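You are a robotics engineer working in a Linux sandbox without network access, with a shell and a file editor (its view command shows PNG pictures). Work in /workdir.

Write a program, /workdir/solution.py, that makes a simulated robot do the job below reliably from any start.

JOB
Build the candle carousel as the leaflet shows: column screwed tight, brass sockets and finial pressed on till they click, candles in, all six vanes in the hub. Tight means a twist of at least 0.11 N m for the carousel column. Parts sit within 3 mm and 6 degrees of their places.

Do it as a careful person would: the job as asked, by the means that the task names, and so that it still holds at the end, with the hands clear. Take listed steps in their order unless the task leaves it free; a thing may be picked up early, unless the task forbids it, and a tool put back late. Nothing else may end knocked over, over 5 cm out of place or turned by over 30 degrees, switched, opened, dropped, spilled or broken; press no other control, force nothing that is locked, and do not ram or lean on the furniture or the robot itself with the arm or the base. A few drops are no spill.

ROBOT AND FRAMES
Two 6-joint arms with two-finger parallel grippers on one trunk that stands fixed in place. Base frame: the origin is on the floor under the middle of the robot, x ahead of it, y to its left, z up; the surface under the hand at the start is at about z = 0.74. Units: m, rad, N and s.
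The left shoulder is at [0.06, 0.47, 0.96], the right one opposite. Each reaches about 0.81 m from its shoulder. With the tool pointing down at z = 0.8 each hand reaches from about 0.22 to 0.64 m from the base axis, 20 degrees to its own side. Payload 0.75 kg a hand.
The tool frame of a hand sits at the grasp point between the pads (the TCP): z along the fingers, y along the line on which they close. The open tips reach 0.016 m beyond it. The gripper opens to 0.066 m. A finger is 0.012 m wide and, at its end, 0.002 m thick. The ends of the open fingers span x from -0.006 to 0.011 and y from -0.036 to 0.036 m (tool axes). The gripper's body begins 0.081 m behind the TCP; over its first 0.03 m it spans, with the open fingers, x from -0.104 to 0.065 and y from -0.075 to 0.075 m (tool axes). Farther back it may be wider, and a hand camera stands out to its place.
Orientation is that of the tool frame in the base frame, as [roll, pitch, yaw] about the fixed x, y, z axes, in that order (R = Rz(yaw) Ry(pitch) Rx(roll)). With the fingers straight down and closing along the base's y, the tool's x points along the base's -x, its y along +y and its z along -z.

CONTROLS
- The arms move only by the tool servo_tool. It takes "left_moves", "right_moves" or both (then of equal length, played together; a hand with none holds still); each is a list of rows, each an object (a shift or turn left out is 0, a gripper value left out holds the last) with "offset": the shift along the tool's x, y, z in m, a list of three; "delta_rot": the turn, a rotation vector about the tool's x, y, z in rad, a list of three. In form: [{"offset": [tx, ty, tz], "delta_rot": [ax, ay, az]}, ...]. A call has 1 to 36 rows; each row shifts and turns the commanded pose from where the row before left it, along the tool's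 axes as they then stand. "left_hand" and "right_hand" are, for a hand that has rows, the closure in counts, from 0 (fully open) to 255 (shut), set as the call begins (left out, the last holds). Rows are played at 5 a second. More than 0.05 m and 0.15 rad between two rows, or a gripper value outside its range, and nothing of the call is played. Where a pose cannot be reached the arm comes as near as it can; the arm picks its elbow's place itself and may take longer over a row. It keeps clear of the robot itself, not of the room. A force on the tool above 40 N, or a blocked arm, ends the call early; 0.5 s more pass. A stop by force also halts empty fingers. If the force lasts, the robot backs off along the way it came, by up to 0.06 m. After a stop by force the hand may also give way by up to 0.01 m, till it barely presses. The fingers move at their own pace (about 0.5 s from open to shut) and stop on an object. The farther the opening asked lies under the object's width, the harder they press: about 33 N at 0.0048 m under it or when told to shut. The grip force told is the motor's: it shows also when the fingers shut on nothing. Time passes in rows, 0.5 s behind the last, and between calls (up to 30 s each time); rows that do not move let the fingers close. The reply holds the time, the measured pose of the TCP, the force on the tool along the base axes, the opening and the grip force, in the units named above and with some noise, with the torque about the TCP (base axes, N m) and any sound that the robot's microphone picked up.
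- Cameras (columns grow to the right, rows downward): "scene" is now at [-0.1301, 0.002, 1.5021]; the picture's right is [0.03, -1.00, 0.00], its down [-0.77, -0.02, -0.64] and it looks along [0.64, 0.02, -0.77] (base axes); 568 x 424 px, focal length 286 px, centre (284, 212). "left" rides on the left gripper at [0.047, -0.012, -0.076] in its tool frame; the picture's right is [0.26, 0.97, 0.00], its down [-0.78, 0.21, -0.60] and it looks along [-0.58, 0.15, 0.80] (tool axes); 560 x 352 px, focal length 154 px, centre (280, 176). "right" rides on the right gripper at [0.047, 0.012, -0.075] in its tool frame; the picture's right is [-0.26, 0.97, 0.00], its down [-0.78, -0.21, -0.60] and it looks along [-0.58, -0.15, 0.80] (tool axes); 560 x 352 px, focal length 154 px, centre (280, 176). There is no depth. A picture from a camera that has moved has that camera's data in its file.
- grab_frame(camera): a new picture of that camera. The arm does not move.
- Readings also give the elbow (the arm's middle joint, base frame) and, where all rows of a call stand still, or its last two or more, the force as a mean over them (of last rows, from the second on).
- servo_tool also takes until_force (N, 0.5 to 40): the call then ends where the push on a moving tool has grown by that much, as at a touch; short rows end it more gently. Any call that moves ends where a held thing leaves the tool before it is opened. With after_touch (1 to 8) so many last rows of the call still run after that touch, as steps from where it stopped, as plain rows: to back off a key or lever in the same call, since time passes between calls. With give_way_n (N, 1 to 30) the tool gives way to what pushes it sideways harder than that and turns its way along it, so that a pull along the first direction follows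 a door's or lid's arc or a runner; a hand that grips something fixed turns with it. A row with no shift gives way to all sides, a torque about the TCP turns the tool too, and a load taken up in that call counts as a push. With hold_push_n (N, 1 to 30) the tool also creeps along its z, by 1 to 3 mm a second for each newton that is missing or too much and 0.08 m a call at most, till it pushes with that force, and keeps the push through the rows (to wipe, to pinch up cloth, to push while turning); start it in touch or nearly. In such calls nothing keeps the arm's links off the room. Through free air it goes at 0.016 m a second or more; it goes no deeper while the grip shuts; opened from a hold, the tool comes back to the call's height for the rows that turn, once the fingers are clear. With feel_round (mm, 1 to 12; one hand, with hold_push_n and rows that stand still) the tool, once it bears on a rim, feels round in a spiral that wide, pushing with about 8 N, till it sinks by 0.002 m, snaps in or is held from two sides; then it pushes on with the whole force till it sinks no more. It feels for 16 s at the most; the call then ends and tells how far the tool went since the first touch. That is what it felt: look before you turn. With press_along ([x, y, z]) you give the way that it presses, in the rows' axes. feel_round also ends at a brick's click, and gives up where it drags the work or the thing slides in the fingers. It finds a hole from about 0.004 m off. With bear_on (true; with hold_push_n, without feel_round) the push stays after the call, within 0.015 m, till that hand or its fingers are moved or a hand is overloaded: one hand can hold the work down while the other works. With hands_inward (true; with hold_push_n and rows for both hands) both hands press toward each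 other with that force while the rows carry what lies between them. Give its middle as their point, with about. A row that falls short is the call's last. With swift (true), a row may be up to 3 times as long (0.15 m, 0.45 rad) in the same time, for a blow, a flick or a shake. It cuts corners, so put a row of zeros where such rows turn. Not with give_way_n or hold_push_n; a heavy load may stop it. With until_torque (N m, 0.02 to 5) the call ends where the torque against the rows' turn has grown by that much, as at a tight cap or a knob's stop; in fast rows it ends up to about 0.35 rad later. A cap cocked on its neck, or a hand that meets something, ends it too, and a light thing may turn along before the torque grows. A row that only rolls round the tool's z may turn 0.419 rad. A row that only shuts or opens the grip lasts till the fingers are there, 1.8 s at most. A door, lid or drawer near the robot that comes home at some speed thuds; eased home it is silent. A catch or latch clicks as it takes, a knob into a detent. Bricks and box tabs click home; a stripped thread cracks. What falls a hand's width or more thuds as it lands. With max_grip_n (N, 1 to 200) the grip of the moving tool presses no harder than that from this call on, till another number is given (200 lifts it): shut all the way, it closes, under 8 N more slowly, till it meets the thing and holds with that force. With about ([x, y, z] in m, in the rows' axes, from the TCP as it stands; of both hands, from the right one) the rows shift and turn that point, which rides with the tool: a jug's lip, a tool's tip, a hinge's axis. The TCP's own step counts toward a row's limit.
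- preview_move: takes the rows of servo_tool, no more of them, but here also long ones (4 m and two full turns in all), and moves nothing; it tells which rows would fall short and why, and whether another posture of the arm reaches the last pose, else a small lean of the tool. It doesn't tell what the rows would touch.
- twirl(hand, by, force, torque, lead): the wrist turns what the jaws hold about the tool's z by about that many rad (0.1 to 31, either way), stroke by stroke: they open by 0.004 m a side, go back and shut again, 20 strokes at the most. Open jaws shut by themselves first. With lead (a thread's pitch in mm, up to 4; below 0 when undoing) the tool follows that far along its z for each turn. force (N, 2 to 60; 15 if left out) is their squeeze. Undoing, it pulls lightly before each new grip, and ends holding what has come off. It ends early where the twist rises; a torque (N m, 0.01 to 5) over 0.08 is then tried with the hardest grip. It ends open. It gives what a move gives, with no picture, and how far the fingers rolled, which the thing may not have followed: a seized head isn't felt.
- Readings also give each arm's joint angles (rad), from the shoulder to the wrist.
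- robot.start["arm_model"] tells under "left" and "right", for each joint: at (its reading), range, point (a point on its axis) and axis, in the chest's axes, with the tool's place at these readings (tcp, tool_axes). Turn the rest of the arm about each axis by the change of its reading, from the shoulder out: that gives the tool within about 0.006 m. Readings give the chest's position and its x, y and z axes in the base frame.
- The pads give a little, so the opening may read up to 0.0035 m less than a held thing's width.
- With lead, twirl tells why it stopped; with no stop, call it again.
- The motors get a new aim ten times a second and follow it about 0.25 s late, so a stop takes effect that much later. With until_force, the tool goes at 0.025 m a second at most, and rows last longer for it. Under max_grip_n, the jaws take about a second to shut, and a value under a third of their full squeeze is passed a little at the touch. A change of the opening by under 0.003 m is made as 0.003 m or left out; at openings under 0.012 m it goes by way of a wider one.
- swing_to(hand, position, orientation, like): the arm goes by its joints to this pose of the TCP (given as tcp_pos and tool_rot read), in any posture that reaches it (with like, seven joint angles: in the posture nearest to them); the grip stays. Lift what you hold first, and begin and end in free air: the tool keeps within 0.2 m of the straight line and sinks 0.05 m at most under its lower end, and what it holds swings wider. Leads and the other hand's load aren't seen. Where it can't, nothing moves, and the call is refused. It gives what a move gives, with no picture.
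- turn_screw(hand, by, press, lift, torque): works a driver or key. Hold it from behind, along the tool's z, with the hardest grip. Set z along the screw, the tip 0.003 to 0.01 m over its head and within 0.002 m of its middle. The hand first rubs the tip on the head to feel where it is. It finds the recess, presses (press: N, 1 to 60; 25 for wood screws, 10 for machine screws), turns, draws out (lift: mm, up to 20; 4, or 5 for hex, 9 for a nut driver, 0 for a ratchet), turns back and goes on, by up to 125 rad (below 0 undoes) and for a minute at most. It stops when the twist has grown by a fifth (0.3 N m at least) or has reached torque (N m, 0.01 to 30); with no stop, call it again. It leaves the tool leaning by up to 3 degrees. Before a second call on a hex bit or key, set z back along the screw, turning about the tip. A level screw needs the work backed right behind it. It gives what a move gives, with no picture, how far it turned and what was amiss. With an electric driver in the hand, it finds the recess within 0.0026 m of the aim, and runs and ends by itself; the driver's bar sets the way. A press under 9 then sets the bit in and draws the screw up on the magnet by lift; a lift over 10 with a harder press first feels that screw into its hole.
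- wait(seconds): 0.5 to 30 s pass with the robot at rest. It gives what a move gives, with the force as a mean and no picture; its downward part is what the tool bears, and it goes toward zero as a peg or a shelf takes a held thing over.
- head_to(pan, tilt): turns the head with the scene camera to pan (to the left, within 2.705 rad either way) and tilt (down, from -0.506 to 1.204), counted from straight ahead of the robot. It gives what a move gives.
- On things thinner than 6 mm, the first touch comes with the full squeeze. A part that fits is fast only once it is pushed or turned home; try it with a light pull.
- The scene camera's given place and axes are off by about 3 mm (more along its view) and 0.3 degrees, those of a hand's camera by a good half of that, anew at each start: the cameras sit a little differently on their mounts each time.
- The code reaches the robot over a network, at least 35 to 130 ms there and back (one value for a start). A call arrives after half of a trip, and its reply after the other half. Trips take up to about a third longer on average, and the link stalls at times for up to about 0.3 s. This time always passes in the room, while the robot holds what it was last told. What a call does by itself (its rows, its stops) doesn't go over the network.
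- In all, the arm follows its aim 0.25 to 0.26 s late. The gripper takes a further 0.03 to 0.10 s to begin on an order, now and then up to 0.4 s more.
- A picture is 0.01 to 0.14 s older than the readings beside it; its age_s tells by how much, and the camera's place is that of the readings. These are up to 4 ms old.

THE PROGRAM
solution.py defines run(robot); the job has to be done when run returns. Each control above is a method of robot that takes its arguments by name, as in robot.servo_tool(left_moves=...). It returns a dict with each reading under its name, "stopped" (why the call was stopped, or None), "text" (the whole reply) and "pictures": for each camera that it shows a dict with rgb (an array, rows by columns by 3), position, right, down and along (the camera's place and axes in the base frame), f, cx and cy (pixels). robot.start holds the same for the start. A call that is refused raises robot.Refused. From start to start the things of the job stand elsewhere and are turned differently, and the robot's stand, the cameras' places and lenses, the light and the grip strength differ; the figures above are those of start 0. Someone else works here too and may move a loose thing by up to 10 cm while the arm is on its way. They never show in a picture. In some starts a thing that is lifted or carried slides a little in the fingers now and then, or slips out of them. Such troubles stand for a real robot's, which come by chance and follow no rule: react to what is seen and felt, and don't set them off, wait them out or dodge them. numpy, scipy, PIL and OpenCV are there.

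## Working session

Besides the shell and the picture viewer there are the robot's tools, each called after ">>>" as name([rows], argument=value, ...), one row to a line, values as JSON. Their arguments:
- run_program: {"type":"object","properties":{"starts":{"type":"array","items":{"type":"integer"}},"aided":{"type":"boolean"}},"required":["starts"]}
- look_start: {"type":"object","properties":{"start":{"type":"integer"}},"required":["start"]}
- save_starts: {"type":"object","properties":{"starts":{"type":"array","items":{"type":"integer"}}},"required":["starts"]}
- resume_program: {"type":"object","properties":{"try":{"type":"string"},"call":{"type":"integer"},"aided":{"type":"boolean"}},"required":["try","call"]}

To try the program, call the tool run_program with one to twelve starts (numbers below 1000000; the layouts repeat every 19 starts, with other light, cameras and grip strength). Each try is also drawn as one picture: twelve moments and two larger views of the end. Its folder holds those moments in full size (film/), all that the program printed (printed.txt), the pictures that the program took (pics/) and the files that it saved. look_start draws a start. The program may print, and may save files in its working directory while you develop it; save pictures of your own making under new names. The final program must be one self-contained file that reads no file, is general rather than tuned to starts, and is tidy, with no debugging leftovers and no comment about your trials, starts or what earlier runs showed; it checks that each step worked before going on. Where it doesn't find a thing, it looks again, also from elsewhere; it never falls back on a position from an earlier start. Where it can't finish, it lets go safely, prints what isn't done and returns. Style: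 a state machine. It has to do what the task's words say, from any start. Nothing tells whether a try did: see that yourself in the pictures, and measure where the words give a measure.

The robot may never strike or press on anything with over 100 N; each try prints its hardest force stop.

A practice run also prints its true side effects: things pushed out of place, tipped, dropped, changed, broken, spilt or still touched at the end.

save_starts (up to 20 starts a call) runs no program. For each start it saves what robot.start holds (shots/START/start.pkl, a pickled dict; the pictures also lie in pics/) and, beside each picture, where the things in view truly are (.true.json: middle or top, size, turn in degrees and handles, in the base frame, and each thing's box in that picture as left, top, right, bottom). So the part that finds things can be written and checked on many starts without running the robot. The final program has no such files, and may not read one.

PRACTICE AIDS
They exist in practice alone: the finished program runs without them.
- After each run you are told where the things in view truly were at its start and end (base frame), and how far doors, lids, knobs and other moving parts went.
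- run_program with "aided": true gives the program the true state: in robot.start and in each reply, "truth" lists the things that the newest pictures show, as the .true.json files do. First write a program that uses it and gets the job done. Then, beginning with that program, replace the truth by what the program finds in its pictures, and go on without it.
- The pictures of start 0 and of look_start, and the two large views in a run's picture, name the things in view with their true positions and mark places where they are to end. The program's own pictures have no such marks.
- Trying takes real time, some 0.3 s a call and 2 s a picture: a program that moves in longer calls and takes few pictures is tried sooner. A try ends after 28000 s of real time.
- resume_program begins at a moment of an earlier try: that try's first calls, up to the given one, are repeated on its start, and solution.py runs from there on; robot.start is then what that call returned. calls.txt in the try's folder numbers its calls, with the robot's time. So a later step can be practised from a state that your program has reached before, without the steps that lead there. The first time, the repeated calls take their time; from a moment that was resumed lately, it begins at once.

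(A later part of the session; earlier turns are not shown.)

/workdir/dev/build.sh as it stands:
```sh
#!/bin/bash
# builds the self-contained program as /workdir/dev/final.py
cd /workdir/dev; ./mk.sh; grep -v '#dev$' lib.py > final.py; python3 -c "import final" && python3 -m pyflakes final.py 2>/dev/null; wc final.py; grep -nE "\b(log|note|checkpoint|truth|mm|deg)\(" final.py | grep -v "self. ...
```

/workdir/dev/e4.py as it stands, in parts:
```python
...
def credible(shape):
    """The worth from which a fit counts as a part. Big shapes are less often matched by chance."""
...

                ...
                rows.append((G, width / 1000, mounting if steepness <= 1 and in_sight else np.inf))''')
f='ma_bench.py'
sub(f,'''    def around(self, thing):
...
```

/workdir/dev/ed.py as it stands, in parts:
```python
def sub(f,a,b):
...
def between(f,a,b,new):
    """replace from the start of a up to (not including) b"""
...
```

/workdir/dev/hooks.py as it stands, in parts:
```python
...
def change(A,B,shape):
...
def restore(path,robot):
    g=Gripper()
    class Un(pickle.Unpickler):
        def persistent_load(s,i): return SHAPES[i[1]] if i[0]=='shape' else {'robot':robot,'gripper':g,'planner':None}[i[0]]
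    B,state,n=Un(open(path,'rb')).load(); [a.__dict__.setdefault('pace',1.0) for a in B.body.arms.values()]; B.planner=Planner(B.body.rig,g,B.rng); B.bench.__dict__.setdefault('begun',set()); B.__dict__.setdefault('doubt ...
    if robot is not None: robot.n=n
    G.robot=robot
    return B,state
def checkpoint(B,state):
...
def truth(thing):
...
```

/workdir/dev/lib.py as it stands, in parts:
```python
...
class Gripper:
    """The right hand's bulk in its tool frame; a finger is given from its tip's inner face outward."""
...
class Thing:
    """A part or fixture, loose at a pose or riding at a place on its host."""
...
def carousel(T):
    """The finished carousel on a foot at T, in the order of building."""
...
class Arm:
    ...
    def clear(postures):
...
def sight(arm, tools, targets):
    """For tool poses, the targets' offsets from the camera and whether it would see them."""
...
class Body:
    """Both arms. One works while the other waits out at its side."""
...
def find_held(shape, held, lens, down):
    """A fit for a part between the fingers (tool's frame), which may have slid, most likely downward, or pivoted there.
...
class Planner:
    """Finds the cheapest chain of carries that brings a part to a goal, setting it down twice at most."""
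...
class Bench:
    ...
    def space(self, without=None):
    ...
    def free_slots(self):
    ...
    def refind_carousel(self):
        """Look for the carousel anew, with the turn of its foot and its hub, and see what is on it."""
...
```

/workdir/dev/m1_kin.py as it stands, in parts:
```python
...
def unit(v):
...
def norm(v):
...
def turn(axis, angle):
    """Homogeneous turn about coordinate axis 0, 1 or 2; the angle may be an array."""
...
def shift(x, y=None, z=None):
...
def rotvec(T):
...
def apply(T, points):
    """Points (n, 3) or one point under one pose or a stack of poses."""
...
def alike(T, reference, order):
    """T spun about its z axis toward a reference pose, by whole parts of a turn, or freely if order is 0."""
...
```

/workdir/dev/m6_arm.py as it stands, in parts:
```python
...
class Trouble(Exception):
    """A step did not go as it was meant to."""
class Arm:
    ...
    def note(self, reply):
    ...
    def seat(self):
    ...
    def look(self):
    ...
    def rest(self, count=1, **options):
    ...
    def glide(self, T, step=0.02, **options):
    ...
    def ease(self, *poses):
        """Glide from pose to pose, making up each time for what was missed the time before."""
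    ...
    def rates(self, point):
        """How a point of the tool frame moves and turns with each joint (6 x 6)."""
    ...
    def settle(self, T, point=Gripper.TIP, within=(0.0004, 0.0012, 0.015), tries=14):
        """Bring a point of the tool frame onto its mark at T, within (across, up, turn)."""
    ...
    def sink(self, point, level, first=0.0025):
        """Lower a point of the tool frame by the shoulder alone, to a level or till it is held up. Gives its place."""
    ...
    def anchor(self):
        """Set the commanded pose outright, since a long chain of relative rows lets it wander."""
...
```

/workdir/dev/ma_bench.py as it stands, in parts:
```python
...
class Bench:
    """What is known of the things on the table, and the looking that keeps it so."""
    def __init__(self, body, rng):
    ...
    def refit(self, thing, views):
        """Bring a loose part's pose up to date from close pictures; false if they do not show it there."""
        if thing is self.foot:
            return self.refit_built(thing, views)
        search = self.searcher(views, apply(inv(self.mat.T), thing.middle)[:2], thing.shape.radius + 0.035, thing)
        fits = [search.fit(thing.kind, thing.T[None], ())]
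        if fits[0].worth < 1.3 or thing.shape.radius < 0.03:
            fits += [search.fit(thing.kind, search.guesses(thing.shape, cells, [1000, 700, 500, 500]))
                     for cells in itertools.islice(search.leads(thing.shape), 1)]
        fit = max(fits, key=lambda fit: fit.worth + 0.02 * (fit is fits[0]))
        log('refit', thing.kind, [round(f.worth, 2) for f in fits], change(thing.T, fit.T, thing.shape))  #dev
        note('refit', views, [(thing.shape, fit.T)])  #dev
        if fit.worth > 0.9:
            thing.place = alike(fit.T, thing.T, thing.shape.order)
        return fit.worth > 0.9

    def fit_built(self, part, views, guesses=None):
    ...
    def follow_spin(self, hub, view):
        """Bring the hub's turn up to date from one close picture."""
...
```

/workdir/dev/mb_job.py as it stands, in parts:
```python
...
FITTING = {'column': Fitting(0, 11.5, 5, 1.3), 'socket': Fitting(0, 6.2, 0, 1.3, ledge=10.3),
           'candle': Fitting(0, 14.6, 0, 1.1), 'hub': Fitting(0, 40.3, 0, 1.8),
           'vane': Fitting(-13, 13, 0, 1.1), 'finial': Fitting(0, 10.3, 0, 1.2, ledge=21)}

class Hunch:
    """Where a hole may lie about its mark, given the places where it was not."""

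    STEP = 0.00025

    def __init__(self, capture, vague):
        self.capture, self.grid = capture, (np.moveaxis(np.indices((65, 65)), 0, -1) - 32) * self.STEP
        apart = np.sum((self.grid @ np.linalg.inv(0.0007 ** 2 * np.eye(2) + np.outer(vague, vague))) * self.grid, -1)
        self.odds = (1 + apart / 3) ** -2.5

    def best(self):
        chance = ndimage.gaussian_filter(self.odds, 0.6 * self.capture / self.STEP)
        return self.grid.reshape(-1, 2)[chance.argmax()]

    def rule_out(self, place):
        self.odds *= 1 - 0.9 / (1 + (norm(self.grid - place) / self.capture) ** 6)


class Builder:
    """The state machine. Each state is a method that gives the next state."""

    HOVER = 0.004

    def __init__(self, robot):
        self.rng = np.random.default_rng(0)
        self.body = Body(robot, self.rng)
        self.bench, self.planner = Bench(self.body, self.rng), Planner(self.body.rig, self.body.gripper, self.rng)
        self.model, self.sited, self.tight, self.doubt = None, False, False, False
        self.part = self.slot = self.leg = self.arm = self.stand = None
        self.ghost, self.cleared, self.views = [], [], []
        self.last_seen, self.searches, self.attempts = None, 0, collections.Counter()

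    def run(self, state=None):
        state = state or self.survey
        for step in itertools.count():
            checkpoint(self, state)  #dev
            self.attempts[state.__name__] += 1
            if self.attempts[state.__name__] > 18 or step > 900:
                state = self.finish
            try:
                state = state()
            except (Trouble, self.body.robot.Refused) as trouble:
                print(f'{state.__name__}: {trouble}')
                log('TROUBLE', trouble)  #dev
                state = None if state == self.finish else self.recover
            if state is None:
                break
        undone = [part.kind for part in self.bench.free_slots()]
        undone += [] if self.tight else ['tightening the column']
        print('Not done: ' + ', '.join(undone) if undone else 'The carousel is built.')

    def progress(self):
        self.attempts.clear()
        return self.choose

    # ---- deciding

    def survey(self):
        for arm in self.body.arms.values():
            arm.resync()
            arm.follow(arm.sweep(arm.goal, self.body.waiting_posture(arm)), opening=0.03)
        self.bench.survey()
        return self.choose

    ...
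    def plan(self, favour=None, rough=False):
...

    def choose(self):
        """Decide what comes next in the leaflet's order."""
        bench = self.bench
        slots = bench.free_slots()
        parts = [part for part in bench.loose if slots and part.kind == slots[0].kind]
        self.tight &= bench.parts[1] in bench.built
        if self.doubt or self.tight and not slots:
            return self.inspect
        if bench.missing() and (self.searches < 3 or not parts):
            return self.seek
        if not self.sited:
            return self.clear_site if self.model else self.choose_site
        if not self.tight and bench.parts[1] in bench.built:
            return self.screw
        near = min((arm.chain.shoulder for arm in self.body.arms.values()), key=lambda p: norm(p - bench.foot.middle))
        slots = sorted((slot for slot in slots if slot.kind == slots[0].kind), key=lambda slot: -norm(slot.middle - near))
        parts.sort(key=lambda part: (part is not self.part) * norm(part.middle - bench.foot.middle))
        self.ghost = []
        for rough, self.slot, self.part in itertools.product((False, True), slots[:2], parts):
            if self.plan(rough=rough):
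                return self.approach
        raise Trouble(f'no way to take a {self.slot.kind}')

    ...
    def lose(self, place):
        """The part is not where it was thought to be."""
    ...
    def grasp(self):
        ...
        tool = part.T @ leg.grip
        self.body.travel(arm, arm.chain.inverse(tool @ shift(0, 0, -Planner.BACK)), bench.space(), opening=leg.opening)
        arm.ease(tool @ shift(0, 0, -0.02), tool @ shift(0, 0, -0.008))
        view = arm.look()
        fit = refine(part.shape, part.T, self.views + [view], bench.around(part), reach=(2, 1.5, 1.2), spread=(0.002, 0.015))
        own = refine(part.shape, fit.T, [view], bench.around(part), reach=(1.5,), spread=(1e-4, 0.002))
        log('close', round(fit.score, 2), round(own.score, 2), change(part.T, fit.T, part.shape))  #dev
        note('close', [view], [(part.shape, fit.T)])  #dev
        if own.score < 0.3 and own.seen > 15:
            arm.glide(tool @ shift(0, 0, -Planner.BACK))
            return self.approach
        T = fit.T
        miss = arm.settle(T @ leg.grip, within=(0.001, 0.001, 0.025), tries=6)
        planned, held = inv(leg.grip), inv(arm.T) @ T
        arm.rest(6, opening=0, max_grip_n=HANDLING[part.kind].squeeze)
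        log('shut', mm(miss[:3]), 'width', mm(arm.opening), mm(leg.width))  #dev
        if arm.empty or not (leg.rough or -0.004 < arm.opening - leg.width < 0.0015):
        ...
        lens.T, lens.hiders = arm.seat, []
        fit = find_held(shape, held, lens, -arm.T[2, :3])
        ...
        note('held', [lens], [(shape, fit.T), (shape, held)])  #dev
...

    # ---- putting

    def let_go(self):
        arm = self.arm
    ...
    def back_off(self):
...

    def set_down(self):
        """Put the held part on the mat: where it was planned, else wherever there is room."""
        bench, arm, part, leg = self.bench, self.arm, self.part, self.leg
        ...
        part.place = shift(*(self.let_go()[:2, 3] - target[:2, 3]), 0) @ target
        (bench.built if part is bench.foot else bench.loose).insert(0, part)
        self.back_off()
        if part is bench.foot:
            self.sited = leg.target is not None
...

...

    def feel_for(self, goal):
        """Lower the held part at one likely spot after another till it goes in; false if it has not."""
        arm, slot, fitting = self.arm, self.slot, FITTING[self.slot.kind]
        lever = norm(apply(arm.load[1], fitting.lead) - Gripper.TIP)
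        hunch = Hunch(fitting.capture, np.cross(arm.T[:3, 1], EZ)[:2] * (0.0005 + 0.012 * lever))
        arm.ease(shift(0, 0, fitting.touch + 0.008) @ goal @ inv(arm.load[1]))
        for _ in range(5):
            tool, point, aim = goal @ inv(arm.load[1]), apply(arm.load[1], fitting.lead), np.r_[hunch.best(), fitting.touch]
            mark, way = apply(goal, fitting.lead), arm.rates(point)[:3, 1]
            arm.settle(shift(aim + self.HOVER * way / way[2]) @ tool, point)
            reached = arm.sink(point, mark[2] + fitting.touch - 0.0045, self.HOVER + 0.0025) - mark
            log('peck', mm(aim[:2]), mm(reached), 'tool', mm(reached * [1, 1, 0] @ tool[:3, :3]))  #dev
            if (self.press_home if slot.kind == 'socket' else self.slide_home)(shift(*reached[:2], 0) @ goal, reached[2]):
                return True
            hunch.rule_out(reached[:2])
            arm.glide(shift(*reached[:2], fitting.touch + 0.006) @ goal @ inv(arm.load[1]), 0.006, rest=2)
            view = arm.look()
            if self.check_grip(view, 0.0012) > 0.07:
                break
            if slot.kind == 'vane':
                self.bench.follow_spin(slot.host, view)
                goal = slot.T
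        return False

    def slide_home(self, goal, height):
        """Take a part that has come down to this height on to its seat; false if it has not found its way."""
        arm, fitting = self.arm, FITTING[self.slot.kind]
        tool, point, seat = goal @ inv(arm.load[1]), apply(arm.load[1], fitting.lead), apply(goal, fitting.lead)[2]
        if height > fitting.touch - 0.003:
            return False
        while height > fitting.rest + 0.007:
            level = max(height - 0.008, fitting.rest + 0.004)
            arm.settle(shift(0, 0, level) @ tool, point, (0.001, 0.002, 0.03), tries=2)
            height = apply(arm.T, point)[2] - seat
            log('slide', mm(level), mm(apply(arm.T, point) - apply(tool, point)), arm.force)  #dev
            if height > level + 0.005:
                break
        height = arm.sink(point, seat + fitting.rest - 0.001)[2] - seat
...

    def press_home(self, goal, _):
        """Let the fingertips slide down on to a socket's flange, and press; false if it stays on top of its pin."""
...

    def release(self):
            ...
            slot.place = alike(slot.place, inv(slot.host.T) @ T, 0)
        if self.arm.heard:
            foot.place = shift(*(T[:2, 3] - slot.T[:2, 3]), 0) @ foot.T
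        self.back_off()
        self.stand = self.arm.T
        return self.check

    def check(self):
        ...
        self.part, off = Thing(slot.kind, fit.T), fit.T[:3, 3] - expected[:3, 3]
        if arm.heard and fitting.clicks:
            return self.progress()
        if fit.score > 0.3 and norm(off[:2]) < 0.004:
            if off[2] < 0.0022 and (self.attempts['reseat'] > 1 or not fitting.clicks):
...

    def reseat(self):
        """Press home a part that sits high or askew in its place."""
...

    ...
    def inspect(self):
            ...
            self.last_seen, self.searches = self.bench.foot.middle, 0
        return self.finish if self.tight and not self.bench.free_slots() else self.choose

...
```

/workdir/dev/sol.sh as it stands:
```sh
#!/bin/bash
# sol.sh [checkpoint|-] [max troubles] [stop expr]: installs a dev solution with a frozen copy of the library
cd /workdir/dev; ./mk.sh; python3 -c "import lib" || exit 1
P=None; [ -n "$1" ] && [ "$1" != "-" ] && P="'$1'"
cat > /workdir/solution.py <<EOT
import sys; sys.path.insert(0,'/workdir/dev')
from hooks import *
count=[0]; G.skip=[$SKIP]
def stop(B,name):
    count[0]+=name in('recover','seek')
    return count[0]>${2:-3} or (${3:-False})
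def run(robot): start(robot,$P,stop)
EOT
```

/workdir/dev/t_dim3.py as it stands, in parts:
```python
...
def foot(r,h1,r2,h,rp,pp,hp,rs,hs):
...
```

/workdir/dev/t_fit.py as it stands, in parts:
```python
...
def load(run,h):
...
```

```bash
cd /workdir/dev; cat ed.py; cat > /tmp/e1.py <<'EOF'
import sys; sys.path.insert(0,'/workdir/dev')
from ed import *
f='ma_bench.py'
sub(f,'''        if fit.worth > 0.9:
            thing.place = alike(fit.T, thing.T, thing.shape.order)
        return fit.worth > 0.9
''','''        if fit.worth < credible(thing.shape):
            return False
        thing.place = alike(fit.T, thing.T, thing.shape.order)
        return True
''')
f='mb_job.py'
between(f,'class Hunch:','class Builder:','''def likeliest(capture, vague, misses):
    """Where about its mark a hole is best tried for, given the places where it was not."""
    step = 0.00025
    grid = (np.moveaxis(np.indices((65, 65)), 0, -1) - 32) * step
    odds = (1 + np.sum((grid @ np.linalg.inv(0.0007 ** 2 * np.eye(2) + np.outer(vague, vague))) * grid, -1) / 3) ** -2.5
    for miss in misses:
        odds *= 1 - 0.9 / (1 + (norm(grid - miss) / capture) ** 6)
    return grid.reshape(-1, 2)[ndimage.gaussian_filter(odds, 0.6 * capture / step).argmax()]


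''')
between(f,'    def __init__(self, robot):\n        self.rng = np.random.default_rng(0)','    # ---- deciding','''    def __init__(self, robot):
        self.rng = np.random.default_rng(0)
        self.body = Body(robot, self.rng)
        self.bench, self.planner = Bench(self.body, self.rng), Planner(self.body.rig, self.body.gripper, self.rng)
        self.model, self.sited, self.tight, self.doubt = None, False, False, False
        self.part = self.slot = self.leg = self.arm = self.stand = self.last_seen = None
        self.ghost, self.cleared, self.views, self.misses = [], [], [], []
        self.seated, self.unseen = {}, np.zeros(3)
        self.searches, self.jams, self.attempts = 0, 0, collections.Counter()

    def run(self, state=None):
        state = state or self.survey
        for step in itertools.count():
            checkpoint(self, state)  #dev
            self.attempts[state.__name__] += 1
            if self.attempts[state.__name__] > 18 or step > 900:
                state = self.finish
            try:
                state = state()
            except (Trouble, self.body.robot.Refused, ArithmeticError, LookupError, ValueError, cv2.error) as trouble:
                print(f'{state.__name__}: {trouble}')
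                log('TROUBLE', trouble, '' if isinstance(trouble, Trouble) else __import__('traceback').format_exc())  #dev
                state = None if state == self.finish else self.recover
            if state is None:
                break
        undone = [] if self.tight else ['column']
        undone += [slot.kind for slot in self.bench.parts[2:] if slot not in self.bench.built or not self.seated.get(slot)]
        print('Not done: ' + ', '.join(undone) if undone else 'The carousel is built.')

    def progress(self):
        self.attempts.clear()
        return self.choose

    def again(self, reason, times):
        """Whether to try once more for a reason; not after so many times in a row."""
        self.attempts[reason] += 1
        return self.attempts[reason] % (times + 1) > 0

''')
sub(f,'''        self.tight &= bench.parts[1] in bench.built
        if self.doubt or self.tight and not slots:
            return self.inspect
''','''        self.tight &= bench.parts[1] in bench.built
        self.seated = {slot: sure for slot, sure in self.seated.items() if slot in bench.built}
        if self.unchecked() and not self.doubt:
            return self.review
        if self.doubt or self.tight and not slots:
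            return self.inspect
''')
sub(f,'''    def choose(self):
''','''    def unchecked(self):
        return [slot for slot in self.bench.parts[2:] if slot in self.bench.built and slot not in self.seated]

    def choose(self):
''')
between(f,'        if own.score < 0.3 and own.seen > 15:','    # ---- putting','''        if own.score < 0.3 and own.seen > 15 and self.again('unclear', 1):
            arm.glide(tool @ shift(0, 0, -Planner.BACK))
            return self.approach
        miss = arm.settle(fit.T @ leg.grip, within=(0.001, 0.001, 0.025), tries=7)
        if norm(miss[:3]) > 0.0025 and self.again('missed', 2):
            log('MISSED', mm(miss[:3]), arm.force)  #dev
            self.back_off()
            return self.approach
        off = inv(arm.T) @ fit.T @ leg.grip
        arm.rest(6, opening=0, max_grip_n=HANDLING[part.kind].squeeze)
        log('shut', mm(miss[:3]), 'width', mm(arm.opening), mm(leg.width))  #dev
        if arm.empty or not (leg.rough or -0.004 < arm.opening - leg.width < 0.0015):
            raise Trouble(f'the fingers did not close on the {part.kind} as meant')
        arm.load = part.shape, shift(apply(off, Gripper.TIP) * [1, 0, 1]) @ turn(1, rotvec(off)[1]) @ shift(-Gripper.TIP) @ inv(leg.grip)
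        arm.pace, arm.heard, self.misses, self.unseen = HANDLING[part.kind].pace, '', [], np.zeros(3)
        (bench.built if part is bench.foot else bench.loose).remove(part)
        return self.lift

    def lift(self):
        """Draw the gripped part up, by steps if it may stand in a hole. If it sticks, let go to take it anew."""
        arm, part, start, heavy = self.arm, self.part, self.arm.T, self.part is self.bench.foot
        most, stuck = 7.5 + 3 * heavy + 2 * self.jams, False
        for drawn in shift(0, 0, np.array([0.005, 0.011, 0.018] if part.kind in RACK_PLACES else [])) @ start:
            with contextlib.suppress(Trouble):
                arm.settle(drawn, arm.load[1][:3, 3], (0.001, 0.0025, 0.02), tries=3)
            stuck = -arm.force[2] > most or arm.T[2, 3] < drawn[2, 3] - 0.006
            if stuck:
                break
        else:
            arm.glide(shift(0, 0, HANDLING[part.kind].rise) @ start, 0.008, rest=2)
        log('lift', mm(arm.T[:3, 3] - start[:3, 3]), arm.force)  #dev
        if not arm.empty and (stuck or -arm.force[2] > most):
            log('JAM')  #dev
            self.jams += 1
            arm.glide(start, 0.008, rest=2)
            self.let_go()
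            self.leave()
            return self.approach
        self.check_grip(arm.look())
        return self.mount if self.leg.final and not heavy else self.set_down

    def check_grip(self, view, least=0.0):
        """Follow any sliding of the held part between the fingers, beyond a least distance. Gives its turn."""
        arm, shape, held = self.arm, self.arm.load[0], shift(-self.unseen) @ self.arm.load[1]
        if arm.empty:
            raise Trouble(f'the {self.part.kind} has left the fingers')
        lens = copy.copy(view)
        lens.T, lens.hiders = arm.seat, []
        fit = find_held(shape, held, lens, -arm.T[2, :3])
        log('held', round(fit.score, 2), round(fit.seen), change(held, fit.T, shape), 'w', mm(arm.opening), truth(Thing(self.part.kind, arm.T @ fit.T)))  #dev
        note('held', [lens], [(shape, fit.T), (shape, held)])  #dev
        if fit.score < 0.35 or norm(apply(fit.T, shape.corners) - apply(held, shape.corners)).max() < least:
            return 0.0
        arm.load = shape, shift(self.unseen) @ fit.T
        return norm(rotvec(fit.T @ inv(held)))

    def check_depth(self, point, too_high):
        """A point of the held part has touched down too high by reckoning. The camera is least sure
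        of how far off the part is, so it is taken to lie farther along the line of sight."""
        arm, (shape, held) = self.arm, self.arm.load
        ray = unit((point - arm.seat[:3, 3]) * [1, 0, 1])
        rise = arm.T[2, :3] @ ray
        slide = -too_high * rise / (rise ** 2 + 0.15) * ray
        self.unseen, arm.load = self.unseen + slide, (shape, shift(slide) @ held)
        log('depth', mm(too_high), mm(self.unseen))  #dev

''')
sub(f,'''    def set_down(self):
''','''    def leave(self):
        (self.bench.built if self.part is self.bench.foot else self.bench.loose).insert(0, self.part)
        self.back_off()

    def set_down(self):
''')
sub(f,'''        (bench.built if part is bench.foot else bench.loose).insert(0, part)
        self.back_off()
        if part is bench.foot:''','''        self.leave()
        if part is bench.foot:''')
between(f,'    def feel_for(self, goal):','    def slide_home(','''    def feel_for(self, goal):
        """Lower the held part at one likely spot after another till it goes in; false if it has not."""
        arm, slot, fitting = self.arm, self.slot, FITTING[self.slot.kind]
        vague = np.cross(arm.T[:3, 1], EZ)[:2] * (0.0005 + 0.012 * norm(apply(arm.load[1], fitting.lead) - Gripper.TIP))
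        arm.ease(shift(0, 0, fitting.touch + 0.008) @ goal @ inv(arm.load[1]))
        for _ in range(3 if fitting.clicks else 5):
            point, mark = apply(arm.load[1], fitting.lead), apply(goal, fitting.lead) + fitting.touch * EZ
            misses = [apply(tool, point)[:2] for tried, tool in self.misses if tried is slot]
            aim, way = np.r_[likeliest(fitting.capture, vague, misses), 0], arm.rates(point)[:3, 1]
            arm.settle(shift(aim + self.HOVER * way / way[2]) @ goal @ inv(arm.load[1]), point)
            reached = arm.sink(point, mark[2] - 0.0045, self.HOVER + 0.0025) - mark
            log('peck', mm(aim[:2]), mm(reached), 'tool', mm(reached * [1, 1, 0] @ arm.T[:3, :3]))  #dev
            if (self.press_home if slot.kind == 'socket' else self.slide_home)(shift(*reached[:2], 0) @ goal):
                return True
            self.misses.append((slot, shift(-mark) @ arm.T))
            arm.lift(apply(arm.load[1], fitting.lead), mark[2] + max(reached[2], 0) + self.HOVER)
            arm.anchor()
            view = arm.look()
            if self.check_grip(view, 0.0012) > 0.07:
                break
            point = apply(arm.load[1], fitting.lead)
            too_high = apply(self.misses[-1][1], point)[2]
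            if slot.kind != 'socket' and abs(too_high) < 0.004:
                self.check_depth(point, too_high)
            if slot.kind == 'vane':
                self.bench.follow_spin(slot.host, view)
                goal = slot.T
        return False

''')
sub(f,'''    def slide_home(self, goal, height):
        """Take a part that has come down to this height on to its seat; false if it has not found its way."""
''','''    def slide_home(self, goal):
        """Take a part that has been lowered on to its seat; false if it has not found its way."""
''')
sub(f,'''        if height > fitting.touch - 0.003:
            return False
        while''','''        height = apply(arm.T, point)[2] - seat
        if height > fitting.touch - 0.003:
            return False
        while''')
sub(f,'def press_home(self, goal, _):','def press_home(self, goal):')
EOF
python3 /tmp/e1.py; grep -n "def likeliest\|likeliest" m*.py | head
```

```text
def sub(f,a,b):
    s=open(f).read(); assert s.count(a)==1,(f,s.count(a),a[:70]); open(f,'w').write(s.replace(a,b))
def between(f,a,b,new):
    """replace from the start of a up to (not including) b"""
    s=open(f).read(); assert s.count(a)==1,(f,s.count(a),a[:70]); i=s.index(a); j=s.index(b,i+len(a)) if b else len(s); open(f,'w').write(s[:i]+new+s[j:])
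m3_shape.py:195:    """For each sample, the offset along its normal to the likeliest edge, and that edge's worth."""
m8_find.py:244:        """Poses in which the shape might rest with its main material at the cells, the likeliest first."""
m8_find.py:262:        """Cells of one place after another where the part may be, the likeliest first."""
mb_job.py:19:def likeliest(capture, vague, misses):
mb_job.py:370:            aim, way = np.r_[likeliest(fitting.capture, vague, misses), 0], arm.rates(point)[:3, 1]
```

```bash
cd /workdir/dev; cat > /tmp/e2.py <<'EOF'
import sys; sys.path.insert(0,'/workdir/dev')
from ed import *
f='mb_job.py'
sub(f,'''        if self.arm.heard:
            foot.place = shift(*(T[:2, 3] - slot.T[:2, 3]), 0) @ foot.T
        self.back_off()
        self.stand = self.arm.T
        return self.check
''','''        if self.arm.heard and FITTING[slot.kind].clicks:
            self.seated[slot], foot.place = True, shift(*(T[:2, 3] - slot.T[:2, 3]), 0) @ foot.T
        self.back_off()
        self.stand = self.arm.T
        return self.check

    def review(self):
        """Get ready to check a part that has been found on the carousel."""
        slot = self.slot = self.unchecked()[0]
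        self.seated[slot], leg = False, self.planner.plan(slot, slot.T, self.bench.space(slot))
        if not (leg and leg.final):
            return self.choose
        self.leg, self.arm, self.stand = leg, self.body.arms[leg.hand], leg.target @ leg.grip @ shift(0, 0, -Planner.BACK)
        self.arm.heard = ''
        return self.check
''')
between(f,'''        if arm.heard and fitting.clicks:
            return self.progress()
''','''    def reseat(self):''','''        there = fit.score > 0.3 and norm(off[:2]) < 0.004
        pressed = not fitting.clicks or self.attempts['reseat'] > 1
        if self.seated.get(slot) or fitting.clicks and arm.heard or there and pressed and off[2] < 0.0022:
            self.seated[slot] = True
            return self.progress()
        if not there:
            bench.refind_carousel()
            if slot not in bench.built:
                return self.lose(slot.middle)
        if self.again('unseated', 3 if fitting.clicks else 2):
            return self.reseat if there else self.check
        if there and not fitting.clicks:
            bench.built.remove(slot)
            bench.loose.append(self.part)
            return self.choose
        self.seated[slot] = False
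        return self.progress()

''')
EOF
python3 /tmp/e2.py; sed -n '/    def check(self)/,/    def reseat/p' mb_job.py
```

```text
    def check(self):
        """See that the part stays in its place with the fingers off."""
        bench, arm, slot, fitting = self.bench, self.arm, self.slot, FITTING[self.slot.kind]
        space = bench.space()
        views = self.body.look_from(arm, glances(arm, space, self.stand, apply(slot.T, slot.shape.probes[0][::6]), 2, self.rng), space)
        views = views or [arm.look()]
        if slot.kind not in ('column', 'finial'):
            bench.refit_built(slot if slot.kind == 'hub' else slot.host, views)
        expected = shift(0, 0, fitting.rest) @ slot.T
        fit = max((refine(slot.shape, shift(0, 0, height) @ expected, views, bench.around(slot), reach=(4, 3, 2, 1.5, 1.2), spread=(0.003, 0.06))
                   for height in np.arange(0, fitting.touch - fitting.rest, 0.004)), key=lambda fit: fit.score - 5 * fit.T[2, 3])
        log('check', slot.kind, round(fit.score, 2), round(fit.seen), change(expected, fit.T, slot.shape), arm.heard, truth(slot))  #dev
        note('check', views, [(slot.shape, fit.T)])  #dev
        self.part, off = Thing(slot.kind, fit.T), fit.T[:3, 3] - expected[:3, 3]
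        there = fit.score > 0.3 and norm(off[:2]) < 0.004
        pressed = not fitting.clicks or self.attempts['reseat'] > 1
        if self.seated.get(slot) or fitting.clicks and arm.heard or there and pressed and off[2] < 0.0022:
            self.seated[slot] = True
            return self.progress()
        if not there:
            bench.refind_carousel()
            if slot not in bench.built:
                return self.lose(slot.middle)
        if self.again('unseated', 3 if fitting.clicks else 2):
            return self.reseat if there else self.check
        if there and not fitting.clicks:
            bench.built.remove(slot)
            bench.loose.append(self.part)
            return self.choose
        self.seated[slot] = False
        return self.progress()

    def reseat(self):
```

```bash
cd /workdir/dev; cat > /tmp/e3.py <<'EOF'
import sys; sys.path.insert(0,'/workdir/dev')
from ed import *
f='mb_job.py'
sub(f,"return self.finish if self.tight and not self.bench.free_slots() else self.choose","return self.finish if self.tight and not self.bench.free_slots() + self.unchecked() else self.choose")
sub(f,"print('Not done: ' +","print('Not done or not sure: ' +")
sub('hooks.py',"B.__dict__.setdefault('doubt',False)","[B.__dict__.setdefault(k,v) for k,v in dict(doubt=False,misses=[],unseen=np.zeros(3),jams=0,seated={s:True for s in B.bench.built}).items()]")
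EOF
python3 /tmp/e3.py; ./sol.sh - 12; ./build.sh; cat ../solution.py; mkdir -p bak/044; cp m[0-9a-j]_*.py bak/044/; df -h /workdir | tail -1; free -m
```

```text
  2550  16079 134958 final.py
1230:        r, g, b = (np.log(rgb + 10) - 0.3 * np.log(280 - rgb)).transpose(2, 0, 1)
import sys; sys.path.insert(0,'/workdir/dev')
from hooks import *
count=[0]; G.skip=[]
def stop(B,name):
    count[0]+=name in('recover','seek')
    return count[0]>12 or (False)
def run(robot): start(robot,None,stop)
/dev/vda        252G   11G   71G  14% /
               total        used        free      shared  buff/cache   available
Mem:            3984         399        3075          13         750        3584
Swap:              0           0           0
```

>>> run_program(starts=[22,32,35,40,43,48], aided=true)

```text
start 22: the program ran to its end; ended at 3032 s after 1916 calls; force stops 0; side effects: none; picture: runs/044_start22/film.png
truly, at the start (base frame, m): carousel foot middle [0.548, 0.018, 0.766], turned -89.0 degrees; chime candle middle [0.392, -0.315, 0.79], turned -89.0 degrees; chime candle middle [0.462, -0.314, 0.79], turned -89.0 degrees; chime candle middle [0.532, -0.313, 0.79], turned -89.0 degrees; chime candle middle [0.602, -0.312, 0.79], turned -89.0 degrees; fan hub middle [0.41, -0.368, 0.761], turned 177.0 degrees; fan vane middle [0.334, 0.435, 0.748], turned -126.0 degrees; fan vane middle [0.405, 0.261, 0.764], turned 1.0 degrees; fan vane middle [0.406, 0.186, 0.764], turned 1.0 degrees; fan vane middle [0.546, 0.379, 0.753], turned -64.0 degrees; fan vane middle [0.559, 0.263, 0.764], turned 1.0 degrees; fan vane middle [0.561, 0.188, 0.764], turned 1.0 degrees; carousel column middle [0.592, -0.177, 0.764], turned 3.0 degrees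; candle socket middle [0.394, -0.19, 0.763], turned -93.0 degrees; candle socket middle [0.323, -0.214, 0.755], turned -133.0 degrees; candle socket middle [0.543, -0.352, 0.763], turned -78.0 degrees
truly, at the end (base frame, m): carousel foot middle [0.446, -0.165, 0.766], turned 105.0 degrees; chime candle middle [0.478, -0.111, 0.819], turned -75.0 degrees; chime candle middle [0.393, -0.133, 0.819], turned -35.0 degrees; chime candle middle [0.415, -0.218, 0.819], turned -85.0 degrees; fan hub middle [0.446, -0.165, 0.919], turned 103.0 degrees; fan vane middle [0.398, -0.21, 0.928], turned -137.0 degrees; fan vane middle [0.383, -0.146, 0.928], turned 163.0 degrees; fan vane middle [0.495, -0.12, 0.928], turned 43.0 degrees; fan vane middle [0.461, -0.229, 0.928], turned -77.0 degrees; fan vane middle [0.431, -0.1, 0.928], turned 103.0 degrees; fan vane middle [0.51, -0.184, 0.928], turned -17.0 degrees; carousel column middle [0.446, -0.165, 0.86], turned -19.0 degrees; candle socket middle [0.415, -0.218, 0.782], turned 15.0 degrees; brass finial middle [0.446, -0.165, 0.955], turned 105.0 degrees
mount: the hand has met something
set_down: there is no clear way
reseat: stopped in row 4 (right hand): the held thing left the tool; the commanded pose is now the measured one
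The carousel is built.
calls 1916 4104s cpu 393s

start 32: the program ran to its end; ended at 3422 s after 2335 calls; force stops 0; side effects: none; picture: runs/044_start32/film.png
truly, at the start (base frame, m): carousel foot middle [0.558, 0.138, 0.766], turned -90.0 degrees; chime candle middle [0.396, -0.191, 0.79], turned -90.0 degrees; chime candle middle [0.466, -0.191, 0.79], turned -90.0 degrees; chime candle middle [0.536, -0.192, 0.79], turned -90.0 degrees; chime candle middle [0.606, -0.192, 0.79], turned -90.0 degrees; fan hub middle [0.375, -0.275, 0.755], turned 28.0 degrees; fan vane middle [0.368, 0.556, 0.751], turned 0.0 degrees; fan vane middle [0.419, 0.384, 0.764], turned 0.0 degrees; fan vane middle [0.419, 0.309, 0.764], turned 0.0 degrees; fan vane middle [0.575, 0.458, 0.764], turned 0.0 degrees; fan vane middle [0.62, 0.507, 0.753], turned 174.0 degrees; fan vane middle [0.574, 0.308, 0.764], turned 0.0 degrees; carousel column middle [0.359, 0.046, 0.764], turned -178.0 degrees; candle socket middle [0.377, 0.196, 0.763], turned -16.0 degrees; candle socket middle [0.534, -0.292, 0.753], turned 105.0 degrees; candle socket middle [0.651, -0.24, 0.763], turned 70.0 degrees
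truly, at the end (base frame, m): carousel foot middle [0.418, 0.103, 0.766], turned 138.0 degrees; chime candle middle [0.422, 0.041, 0.819], turned -94.0 degrees; chime candle middle [0.48, 0.107, 0.819], turned -70.0 degrees; chime candle middle [0.357, 0.099, 0.819], turned 117.0 degrees; chime candle middle [0.414, 0.165, 0.819], turned 76.0 degrees; fan hub middle [0.419, 0.103, 0.919], turned -156.0 degrees; fan vane middle [0.365, 0.142, 0.928], turned 145.0 degrees; fan vane middle [0.479, 0.13, 0.928], turned 24.0 degrees; fan vane middle [0.473, 0.065, 0.928], turned -35.0 degrees; fan vane middle [0.358, 0.075, 0.928], turned -156.0 degrees; fan vane middle [0.425, 0.169, 0.928], turned 84.0 degrees; fan vane middle [0.412, 0.037, 0.928], turned -96.0 degrees; carousel column middle [0.418, 0.103, 0.86], turned -162.0 degrees; candle socket middle [0.48, 0.107, 0.781], turned 22.0 degrees; candle socket middle [0.415, 0.165, 0.782], turned 139.0 degrees; candle socket middle [0.356, 0.099, 0.782], turned 115.0 degrees
lift: stopped in row 6 (left hand): the held thing left the tool; the commanded pose is now the measured one
set_down: stopped in row 4 (right hand): the held thing left the tool; the commanded pose is now the measured one
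mount: stopped in row 13 (left hand): the held thing left the tool; the commanded pose is now the measured one
lift: stopped in row 6 (left hand): the held thing left the tool; the commanded pose is now the measured one
The carousel is built.
calls 2335 6142s cpu 380s

start 35: the program ran to its end; ended at 2068 s after 1367 calls; force stops 0; side effects: none; picture: runs/044_start35/film.png
truly, at the start (base frame, m): carousel foot middle [0.498, 0.042, 0.766], turned -89.0 degrees; chime candle middle [0.342, -0.291, 0.79], turned -89.0 degrees; chime candle middle [0.412, -0.29, 0.79], turned -89.0 degrees; chime candle middle [0.482, -0.289, 0.79], turned -89.0 degrees; chime candle middle [0.552, -0.288, 0.79], turned -89.0 degrees; fan hub middle [0.587, -0.335, 0.761], turned -88.0 degrees; fan vane middle [0.33, 0.431, 0.751], turned -80.0 degrees; fan vane middle [0.355, 0.285, 0.764], turned 1.0 degrees; fan vane middle [0.356, 0.21, 0.764], turned 1.0 degrees; fan vane middle [0.532, 0.4, 0.753], turned -57.0 degrees; fan vane middle [0.51, 0.287, 0.764], turned 1.0 degrees; fan vane middle [0.511, 0.212, 0.764], turned 1.0 degrees; carousel column middle [0.581, -0.216, 0.764], turned -92.0 degrees; candle socket middle [0.363, -0.137, 0.763], turned -63.0 degrees; candle socket middle [0.599, -0.259, 0.763], turned -44.0 degrees; candle socket middle [0.346, 0.013, 0.763], turned 137.0 degrees
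truly, at the end (base frame, m): carousel foot middle [0.364, -0.133, 0.766], turned 159.0 degrees; chime candle middle [0.421, -0.107, 0.819], turned -91.0 degrees; chime candle middle [0.339, -0.076, 0.819], turned -20.0 degrees; chime candle middle [0.39, -0.189, 0.819], turned -149.0 degrees; chime candle middle [0.308, -0.157, 0.819], turned 152.0 degrees; fan hub middle [0.364, -0.133, 0.919], turned 34.0 degrees; fan vane middle [0.309, -0.17, 0.928], turned -146.0 degrees; fan vane middle [0.423, -0.162, 0.928], turned -26.0 degrees; fan vane middle [0.419, -0.096, 0.928], turned 34.0 degrees; fan vane middle [0.369, -0.199, 0.928], turned -86.0 degrees; fan vane middle [0.304, -0.104, 0.928], turned 154.0 degrees; fan vane middle [0.359, -0.067, 0.928], turned 94.0 degrees; carousel column middle [0.364, -0.133, 0.86], turned 16.0 degrees; candle socket middle [0.421, -0.108, 0.781], turned -148.0 degrees; candle socket middle [0.389, -0.189, 0.781], turned -147.0 degrees; candle socket middle [0.339, -0.076, 0.781], turned 122.0 degrees
The carousel is built.
calls 1367 2941s cpu 215s

start 40: the program ran to its end; ended at 2187 s after 1418 calls; force stops 0; side effects: none; picture: runs/044_start40/film.png
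truly, at the start (base frame, m): carousel foot middle [0.503, 0.044, 0.766], turned -90.0 degrees; chime candle middle [0.342, -0.285, 0.79], turned -90.0 degrees; chime candle middle [0.412, -0.285, 0.79], turned -90.0 degrees; chime candle middle [0.482, -0.285, 0.79], turned -90.0 degrees; chime candle middle [0.552, -0.286, 0.79], turned -90.0 degrees; fan hub middle [0.327, -0.056, 0.761], turned -5.0 degrees; fan vane middle [0.441, 0.498, 0.746], turned -10.0 degrees; fan vane middle [0.364, 0.29, 0.764], turned 0.0 degrees; fan vane middle [0.303, 0.138, 0.753], turned -37.0 degrees; fan vane middle [0.337, 0.418, 0.753], turned -154.0 degrees; fan vane middle [0.519, 0.289, 0.764], turned 0.0 degrees; fan vane middle [0.519, 0.214, 0.764], turned 0.0 degrees; carousel column middle [0.592, -0.082, 0.764], turned 150.0 degrees; candle socket middle [0.656, -0.231, 0.753], turned -114.0 degrees; candle socket middle [0.293, -0.129, 0.763], turned 177.0 degrees; candle socket middle [0.328, -0.184, 0.763], turned -109.0 degrees
truly, at the end (base frame, m): carousel foot middle [0.42, -0.124, 0.766], turned -144.0 degrees; chime candle middle [0.359, -0.114, 0.819], turned -64.0 degrees; chime candle middle [0.43, -0.063, 0.819], turned -70.0 degrees; chime candle middle [0.41, -0.185, 0.819], turned 114.0 degrees; fan hub middle [0.42, -0.124, 0.919], turned 35.0 degrees; fan vane middle [0.366, -0.162, 0.928], turned -145.0 degrees; fan vane middle [0.48, -0.152, 0.928], turned -25.0 degrees; fan vane middle [0.474, -0.086, 0.928], turned 35.0 degrees; fan vane middle [0.426, -0.19, 0.928], turned -85.0 degrees; fan vane middle [0.36, -0.096, 0.928], turned 155.0 degrees; fan vane middle [0.414, -0.058, 0.928], turned 95.0 degrees; carousel column middle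 [0.42, -0.124, 0.86], turned 11.0 degrees; candle socket middle [0.41, -0.185, 0.781], turned -125.0 degrees; candle socket middle [0.43, -0.063, 0.781], turned 167.0 degrees; candle socket middle [0.359, -0.114, 0.781], turned -146.0 degrees; brass finial middle [0.42, -0.124, 0.955], turned 139.0 degrees
The carousel is built.
calls 1418 3001s cpu 232s

start 43: the program ran to its end; ended at 2333 s after 1569 calls; force stops 0; side effects: none; picture: runs/044_start43/film.png
truly, at the start (base frame, m): carousel foot middle [0.553, 0.03, 0.766], turned -90.0 degrees; chime candle middle [0.393, -0.3, 0.79], turned -90.0 degrees; chime candle middle [0.463, -0.3, 0.79], turned -90.0 degrees; chime candle middle [0.533, -0.3, 0.79], turned -90.0 degrees; chime candle middle [0.603, -0.3, 0.79], turned -90.0 degrees; fan hub middle [0.517, -0.219, 0.761], turned 114.0 degrees; fan vane middle [0.413, 0.35, 0.764], turned 0.0 degrees; fan vane middle [0.413, 0.275, 0.764], turned 0.0 degrees; fan vane middle [0.358, 0.176, 0.756], turned 15.0 degrees; fan vane middle [0.565, 0.427, 0.75], turned -177.0 degrees; fan vane middle [0.412, 0.46, 0.746], turned 141.0 degrees; fan vane middle [0.568, 0.2, 0.764], turned 0.0 degrees; carousel column middle [0.34, -0.171, 0.762], turned 84.0 degrees; candle socket middle [0.307, 0.059, 0.753], turned -151.0 degrees; candle socket middle [0.657, -0.377, 0.753], turned 171.0 degrees; candle socket middle [0.559, -0.132, 0.763], turned -15.0 degrees
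truly, at the end (base frame, m): carousel foot middle [0.419, -0.156, 0.766], turned 3.0 degrees; chime candle middle [0.46, -0.11, 0.819], turned -123.0 degrees; chime candle middle [0.465, -0.198, 0.819], turned 23.0 degrees; chime candle middle [0.373, -0.114, 0.819], turned -63.0 degrees; chime candle middle [0.378, -0.201, 0.819], turned 88.0 degrees; fan hub middle [0.419, -0.156, 0.919], turned 129.0 degrees; fan vane middle [0.461, -0.207, 0.928], turned -51.0 degrees; fan vane middle [0.377, -0.104, 0.928], turned 129.0 degrees; fan vane middle [0.442, -0.094, 0.928], turned 69.0 degrees; fan vane middle [0.354, -0.166, 0.928], turned -171.0 degrees; fan vane middle [0.395, -0.218, 0.928], turned -111.0 degrees; fan vane middle [0.484, -0.145, 0.928], turned 9.0 degrees; carousel column middle [0.419, -0.156, 0.86], turned -179.0 degrees; candle socket middle [0.373, -0.114, 0.781], turned -16.0 degrees; candle socket middle [0.377, -0.202, 0.781], turned -64.0 degrees; candle socket middle [0.461, -0.11, 0.781], turned 160.0 degrees
The carousel is built.
calls 1569 3322s cpu 242s

start 48: the program ran to its end; ended at 2784 s after 1770 calls; force stops 0; side effects: none; picture: runs/044_start48/film.png
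truly, at the start (base frame, m): carousel foot middle [0.493, 0.079, 0.766], turned -88.0 degrees; chime candle middle [0.344, -0.256, 0.79], turned -88.0 degrees; chime candle middle [0.414, -0.254, 0.79], turned -88.0 degrees; chime candle middle [0.484, -0.251, 0.79], turned -88.0 degrees; chime candle middle [0.554, -0.249, 0.79], turned -88.0 degrees; fan hub middle [0.34, 0.135, 0.761], turned -12.0 degrees; fan vane middle [0.342, 0.394, 0.764], turned 2.0 degrees; fan vane middle [0.345, 0.32, 0.764], turned 2.0 degrees; fan vane middle [0.347, 0.244, 0.764], turned 2.0 degrees; fan vane middle [0.582, 0.393, 0.751], turned 152.0 degrees; fan vane middle [0.5, 0.325, 0.764], turned 2.0 degrees; fan vane middle [0.502, 0.25, 0.764], turned 2.0 degrees; carousel column middle [0.4, -0.33, 0.755], turned 166.0 degrees; candle socket middle [0.32, -0.293, 0.763], turned 81.0 degrees; candle socket middle [0.561, -0.338, 0.753], turned 4.0 degrees; candle socket middle [0.332, 0.039, 0.763], turned 14.0 degrees
truly, at the end (base frame, m): carousel foot middle [0.365, -0.104, 0.766], turned 161.0 degrees; chime candle middle [0.42, -0.077, 0.819], turned 177.0 degrees; chime candle middle [0.338, -0.048, 0.819], turned -60.0 degrees; chime candle middle [0.391, -0.16, 0.819], turned -147.0 degrees; chime candle middle [0.309, -0.131, 0.819], turned -46.0 degrees; fan hub middle [0.365, -0.104, 0.919], turned -17.0 degrees; fan vane middle [0.38, -0.168, 0.928], turned -77.0 degrees; fan vane middle [0.428, -0.123, 0.928], turned -17.0 degrees; fan vane middle [0.413, -0.058, 0.928], turned 43.0 degrees; fan vane middle [0.316, -0.149, 0.928], turned -137.0 degrees; fan vane middle [0.301, -0.085, 0.928], turned 163.0 degrees; fan vane middle [0.35, -0.039, 0.928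], turned 103.0 degrees; carousel column middle [0.365, -0.104, 0.86], turned 70.0 degrees; candle socket middle [0.392, -0.16, 0.782], turned -83.0 degrees; candle socket middle [0.309, -0.13, 0.781], turned -26.0 degrees; candle socket middle [0.338, -0.048, 0.781], turned -35.0 degrees
lift: stopped in row 6 (right hand): the held thing left the tool; the commanded pose is now the measured one
lift: stopped in row 6 (right hand): the held thing left the tool; the commanded pose is now the measured one
grasp: there is no clear way
approach: there is no clear way
approach: there is no clear way
approach: there is no clear way
lift: stopped in row 6 (right hand): the held thing left the tool; the commanded pose is now the measured one
The carousel is built.
calls 1770 3674s cpu 421s
```

```bash
cd /workdir/dev; python3 st.py 044; grep -h "JAM\|MISSED" ../runs/044*/log.txt; ls ../runs/044_start22
```

```text
044_start22 1915 ..[155 hand has met something] co1 inspect@182 screw@194 .so1 so1 .so1 so1 ca1 ca1 ca1 ca1 hu1 ..va1 .va1 .va1? seek@1065 .va1 .va1 .va1? seek@1369 ....va1 ....va1 [1774 there is no clear way] .inspect@1789 fi1 RESEAT [1865 stop 4 (right hand): held thing left tool; comma] inspect@1868 fi0 RESEAT fi0 inspect@1903 finish@1915
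044_start32 2334 ....co1 screw@224 .so1 [440 stop 6 (left hand): held thing left tool; comman] inspect@444 seek@457 so1 [532 stop 4 (right hand): held thing left tool; comma] inspect@536 seek@549 ...[1249 stop 13 (left hand): held thing left tool; comma] inspect@1253 seek@1265 .so19 ..so1 .ca1 .ca1 .ca1 .ca1 .hu1 va1 va1 va1 va1 .va1 .va1 RESEAT va0 [2237 stop 6 (left hand): held thing left tool; comman] inspect@2241 seek@2253 fi1 RESEAT fi0 inspect@2322 finish@2334
044_start35 1366 ....co1 screw@218 so1 so1 so1 .so1 ca1 ca1 ca1 ca1 hu1 .va1 ..va1 .va1 va1 .va1 .va1t9 RESEAT va0 .fi1 RESEAT fi0 inspect@1354 finish@1366
044_start40 1417 ....co1 screw@216 so1 so1 .so1 .so1 ca1 ca1 ca1 ca1 hu1 .va1 .va1 .va1 .va1 ..va1 .va1 RESEAT va0 .fi1 RESEAT fi0 inspect@1405 finish@1417
044_start43 1568 ....co1 screw@220 so1 so1 ..so1 .so4 ca1 ca1 ca1 ca1 hu1 .va1 ..va1 va1 .va1 .va1 .va1 .fi1 RESEAT fi0 inspect@1555 finish@1568
044_start48 1769 ...co1 screw@181 so1 so1 [410 stop 6 (right hand): held thing left tool; comma] inspect@414 seek@427 so1t3 .[528 stop 6 (right hand): held thing left tool; comma] inspect@532 seek@545 .so1 ca1 ca1 ca1 ca1 hu1 .va1 ..va1 .va1 va1 .[1214 there is no clear way] inspect@1217 [1229 there is no clear way] inspect@1232 va1 .[1341 there is no clear way] inspect@1344 ...[1462 there is no clear way] inspect@1465 va1 [1542 stop 6 (right hand): held thing left tool; comma] inspect@1546 seek@1558 .....fi1 RESEAT fi0 inspect@1757 finish@1769
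calls.pkl
calls.txt
film
film.png
log.txt
n
pics
printed.txt
s
solution.py
```

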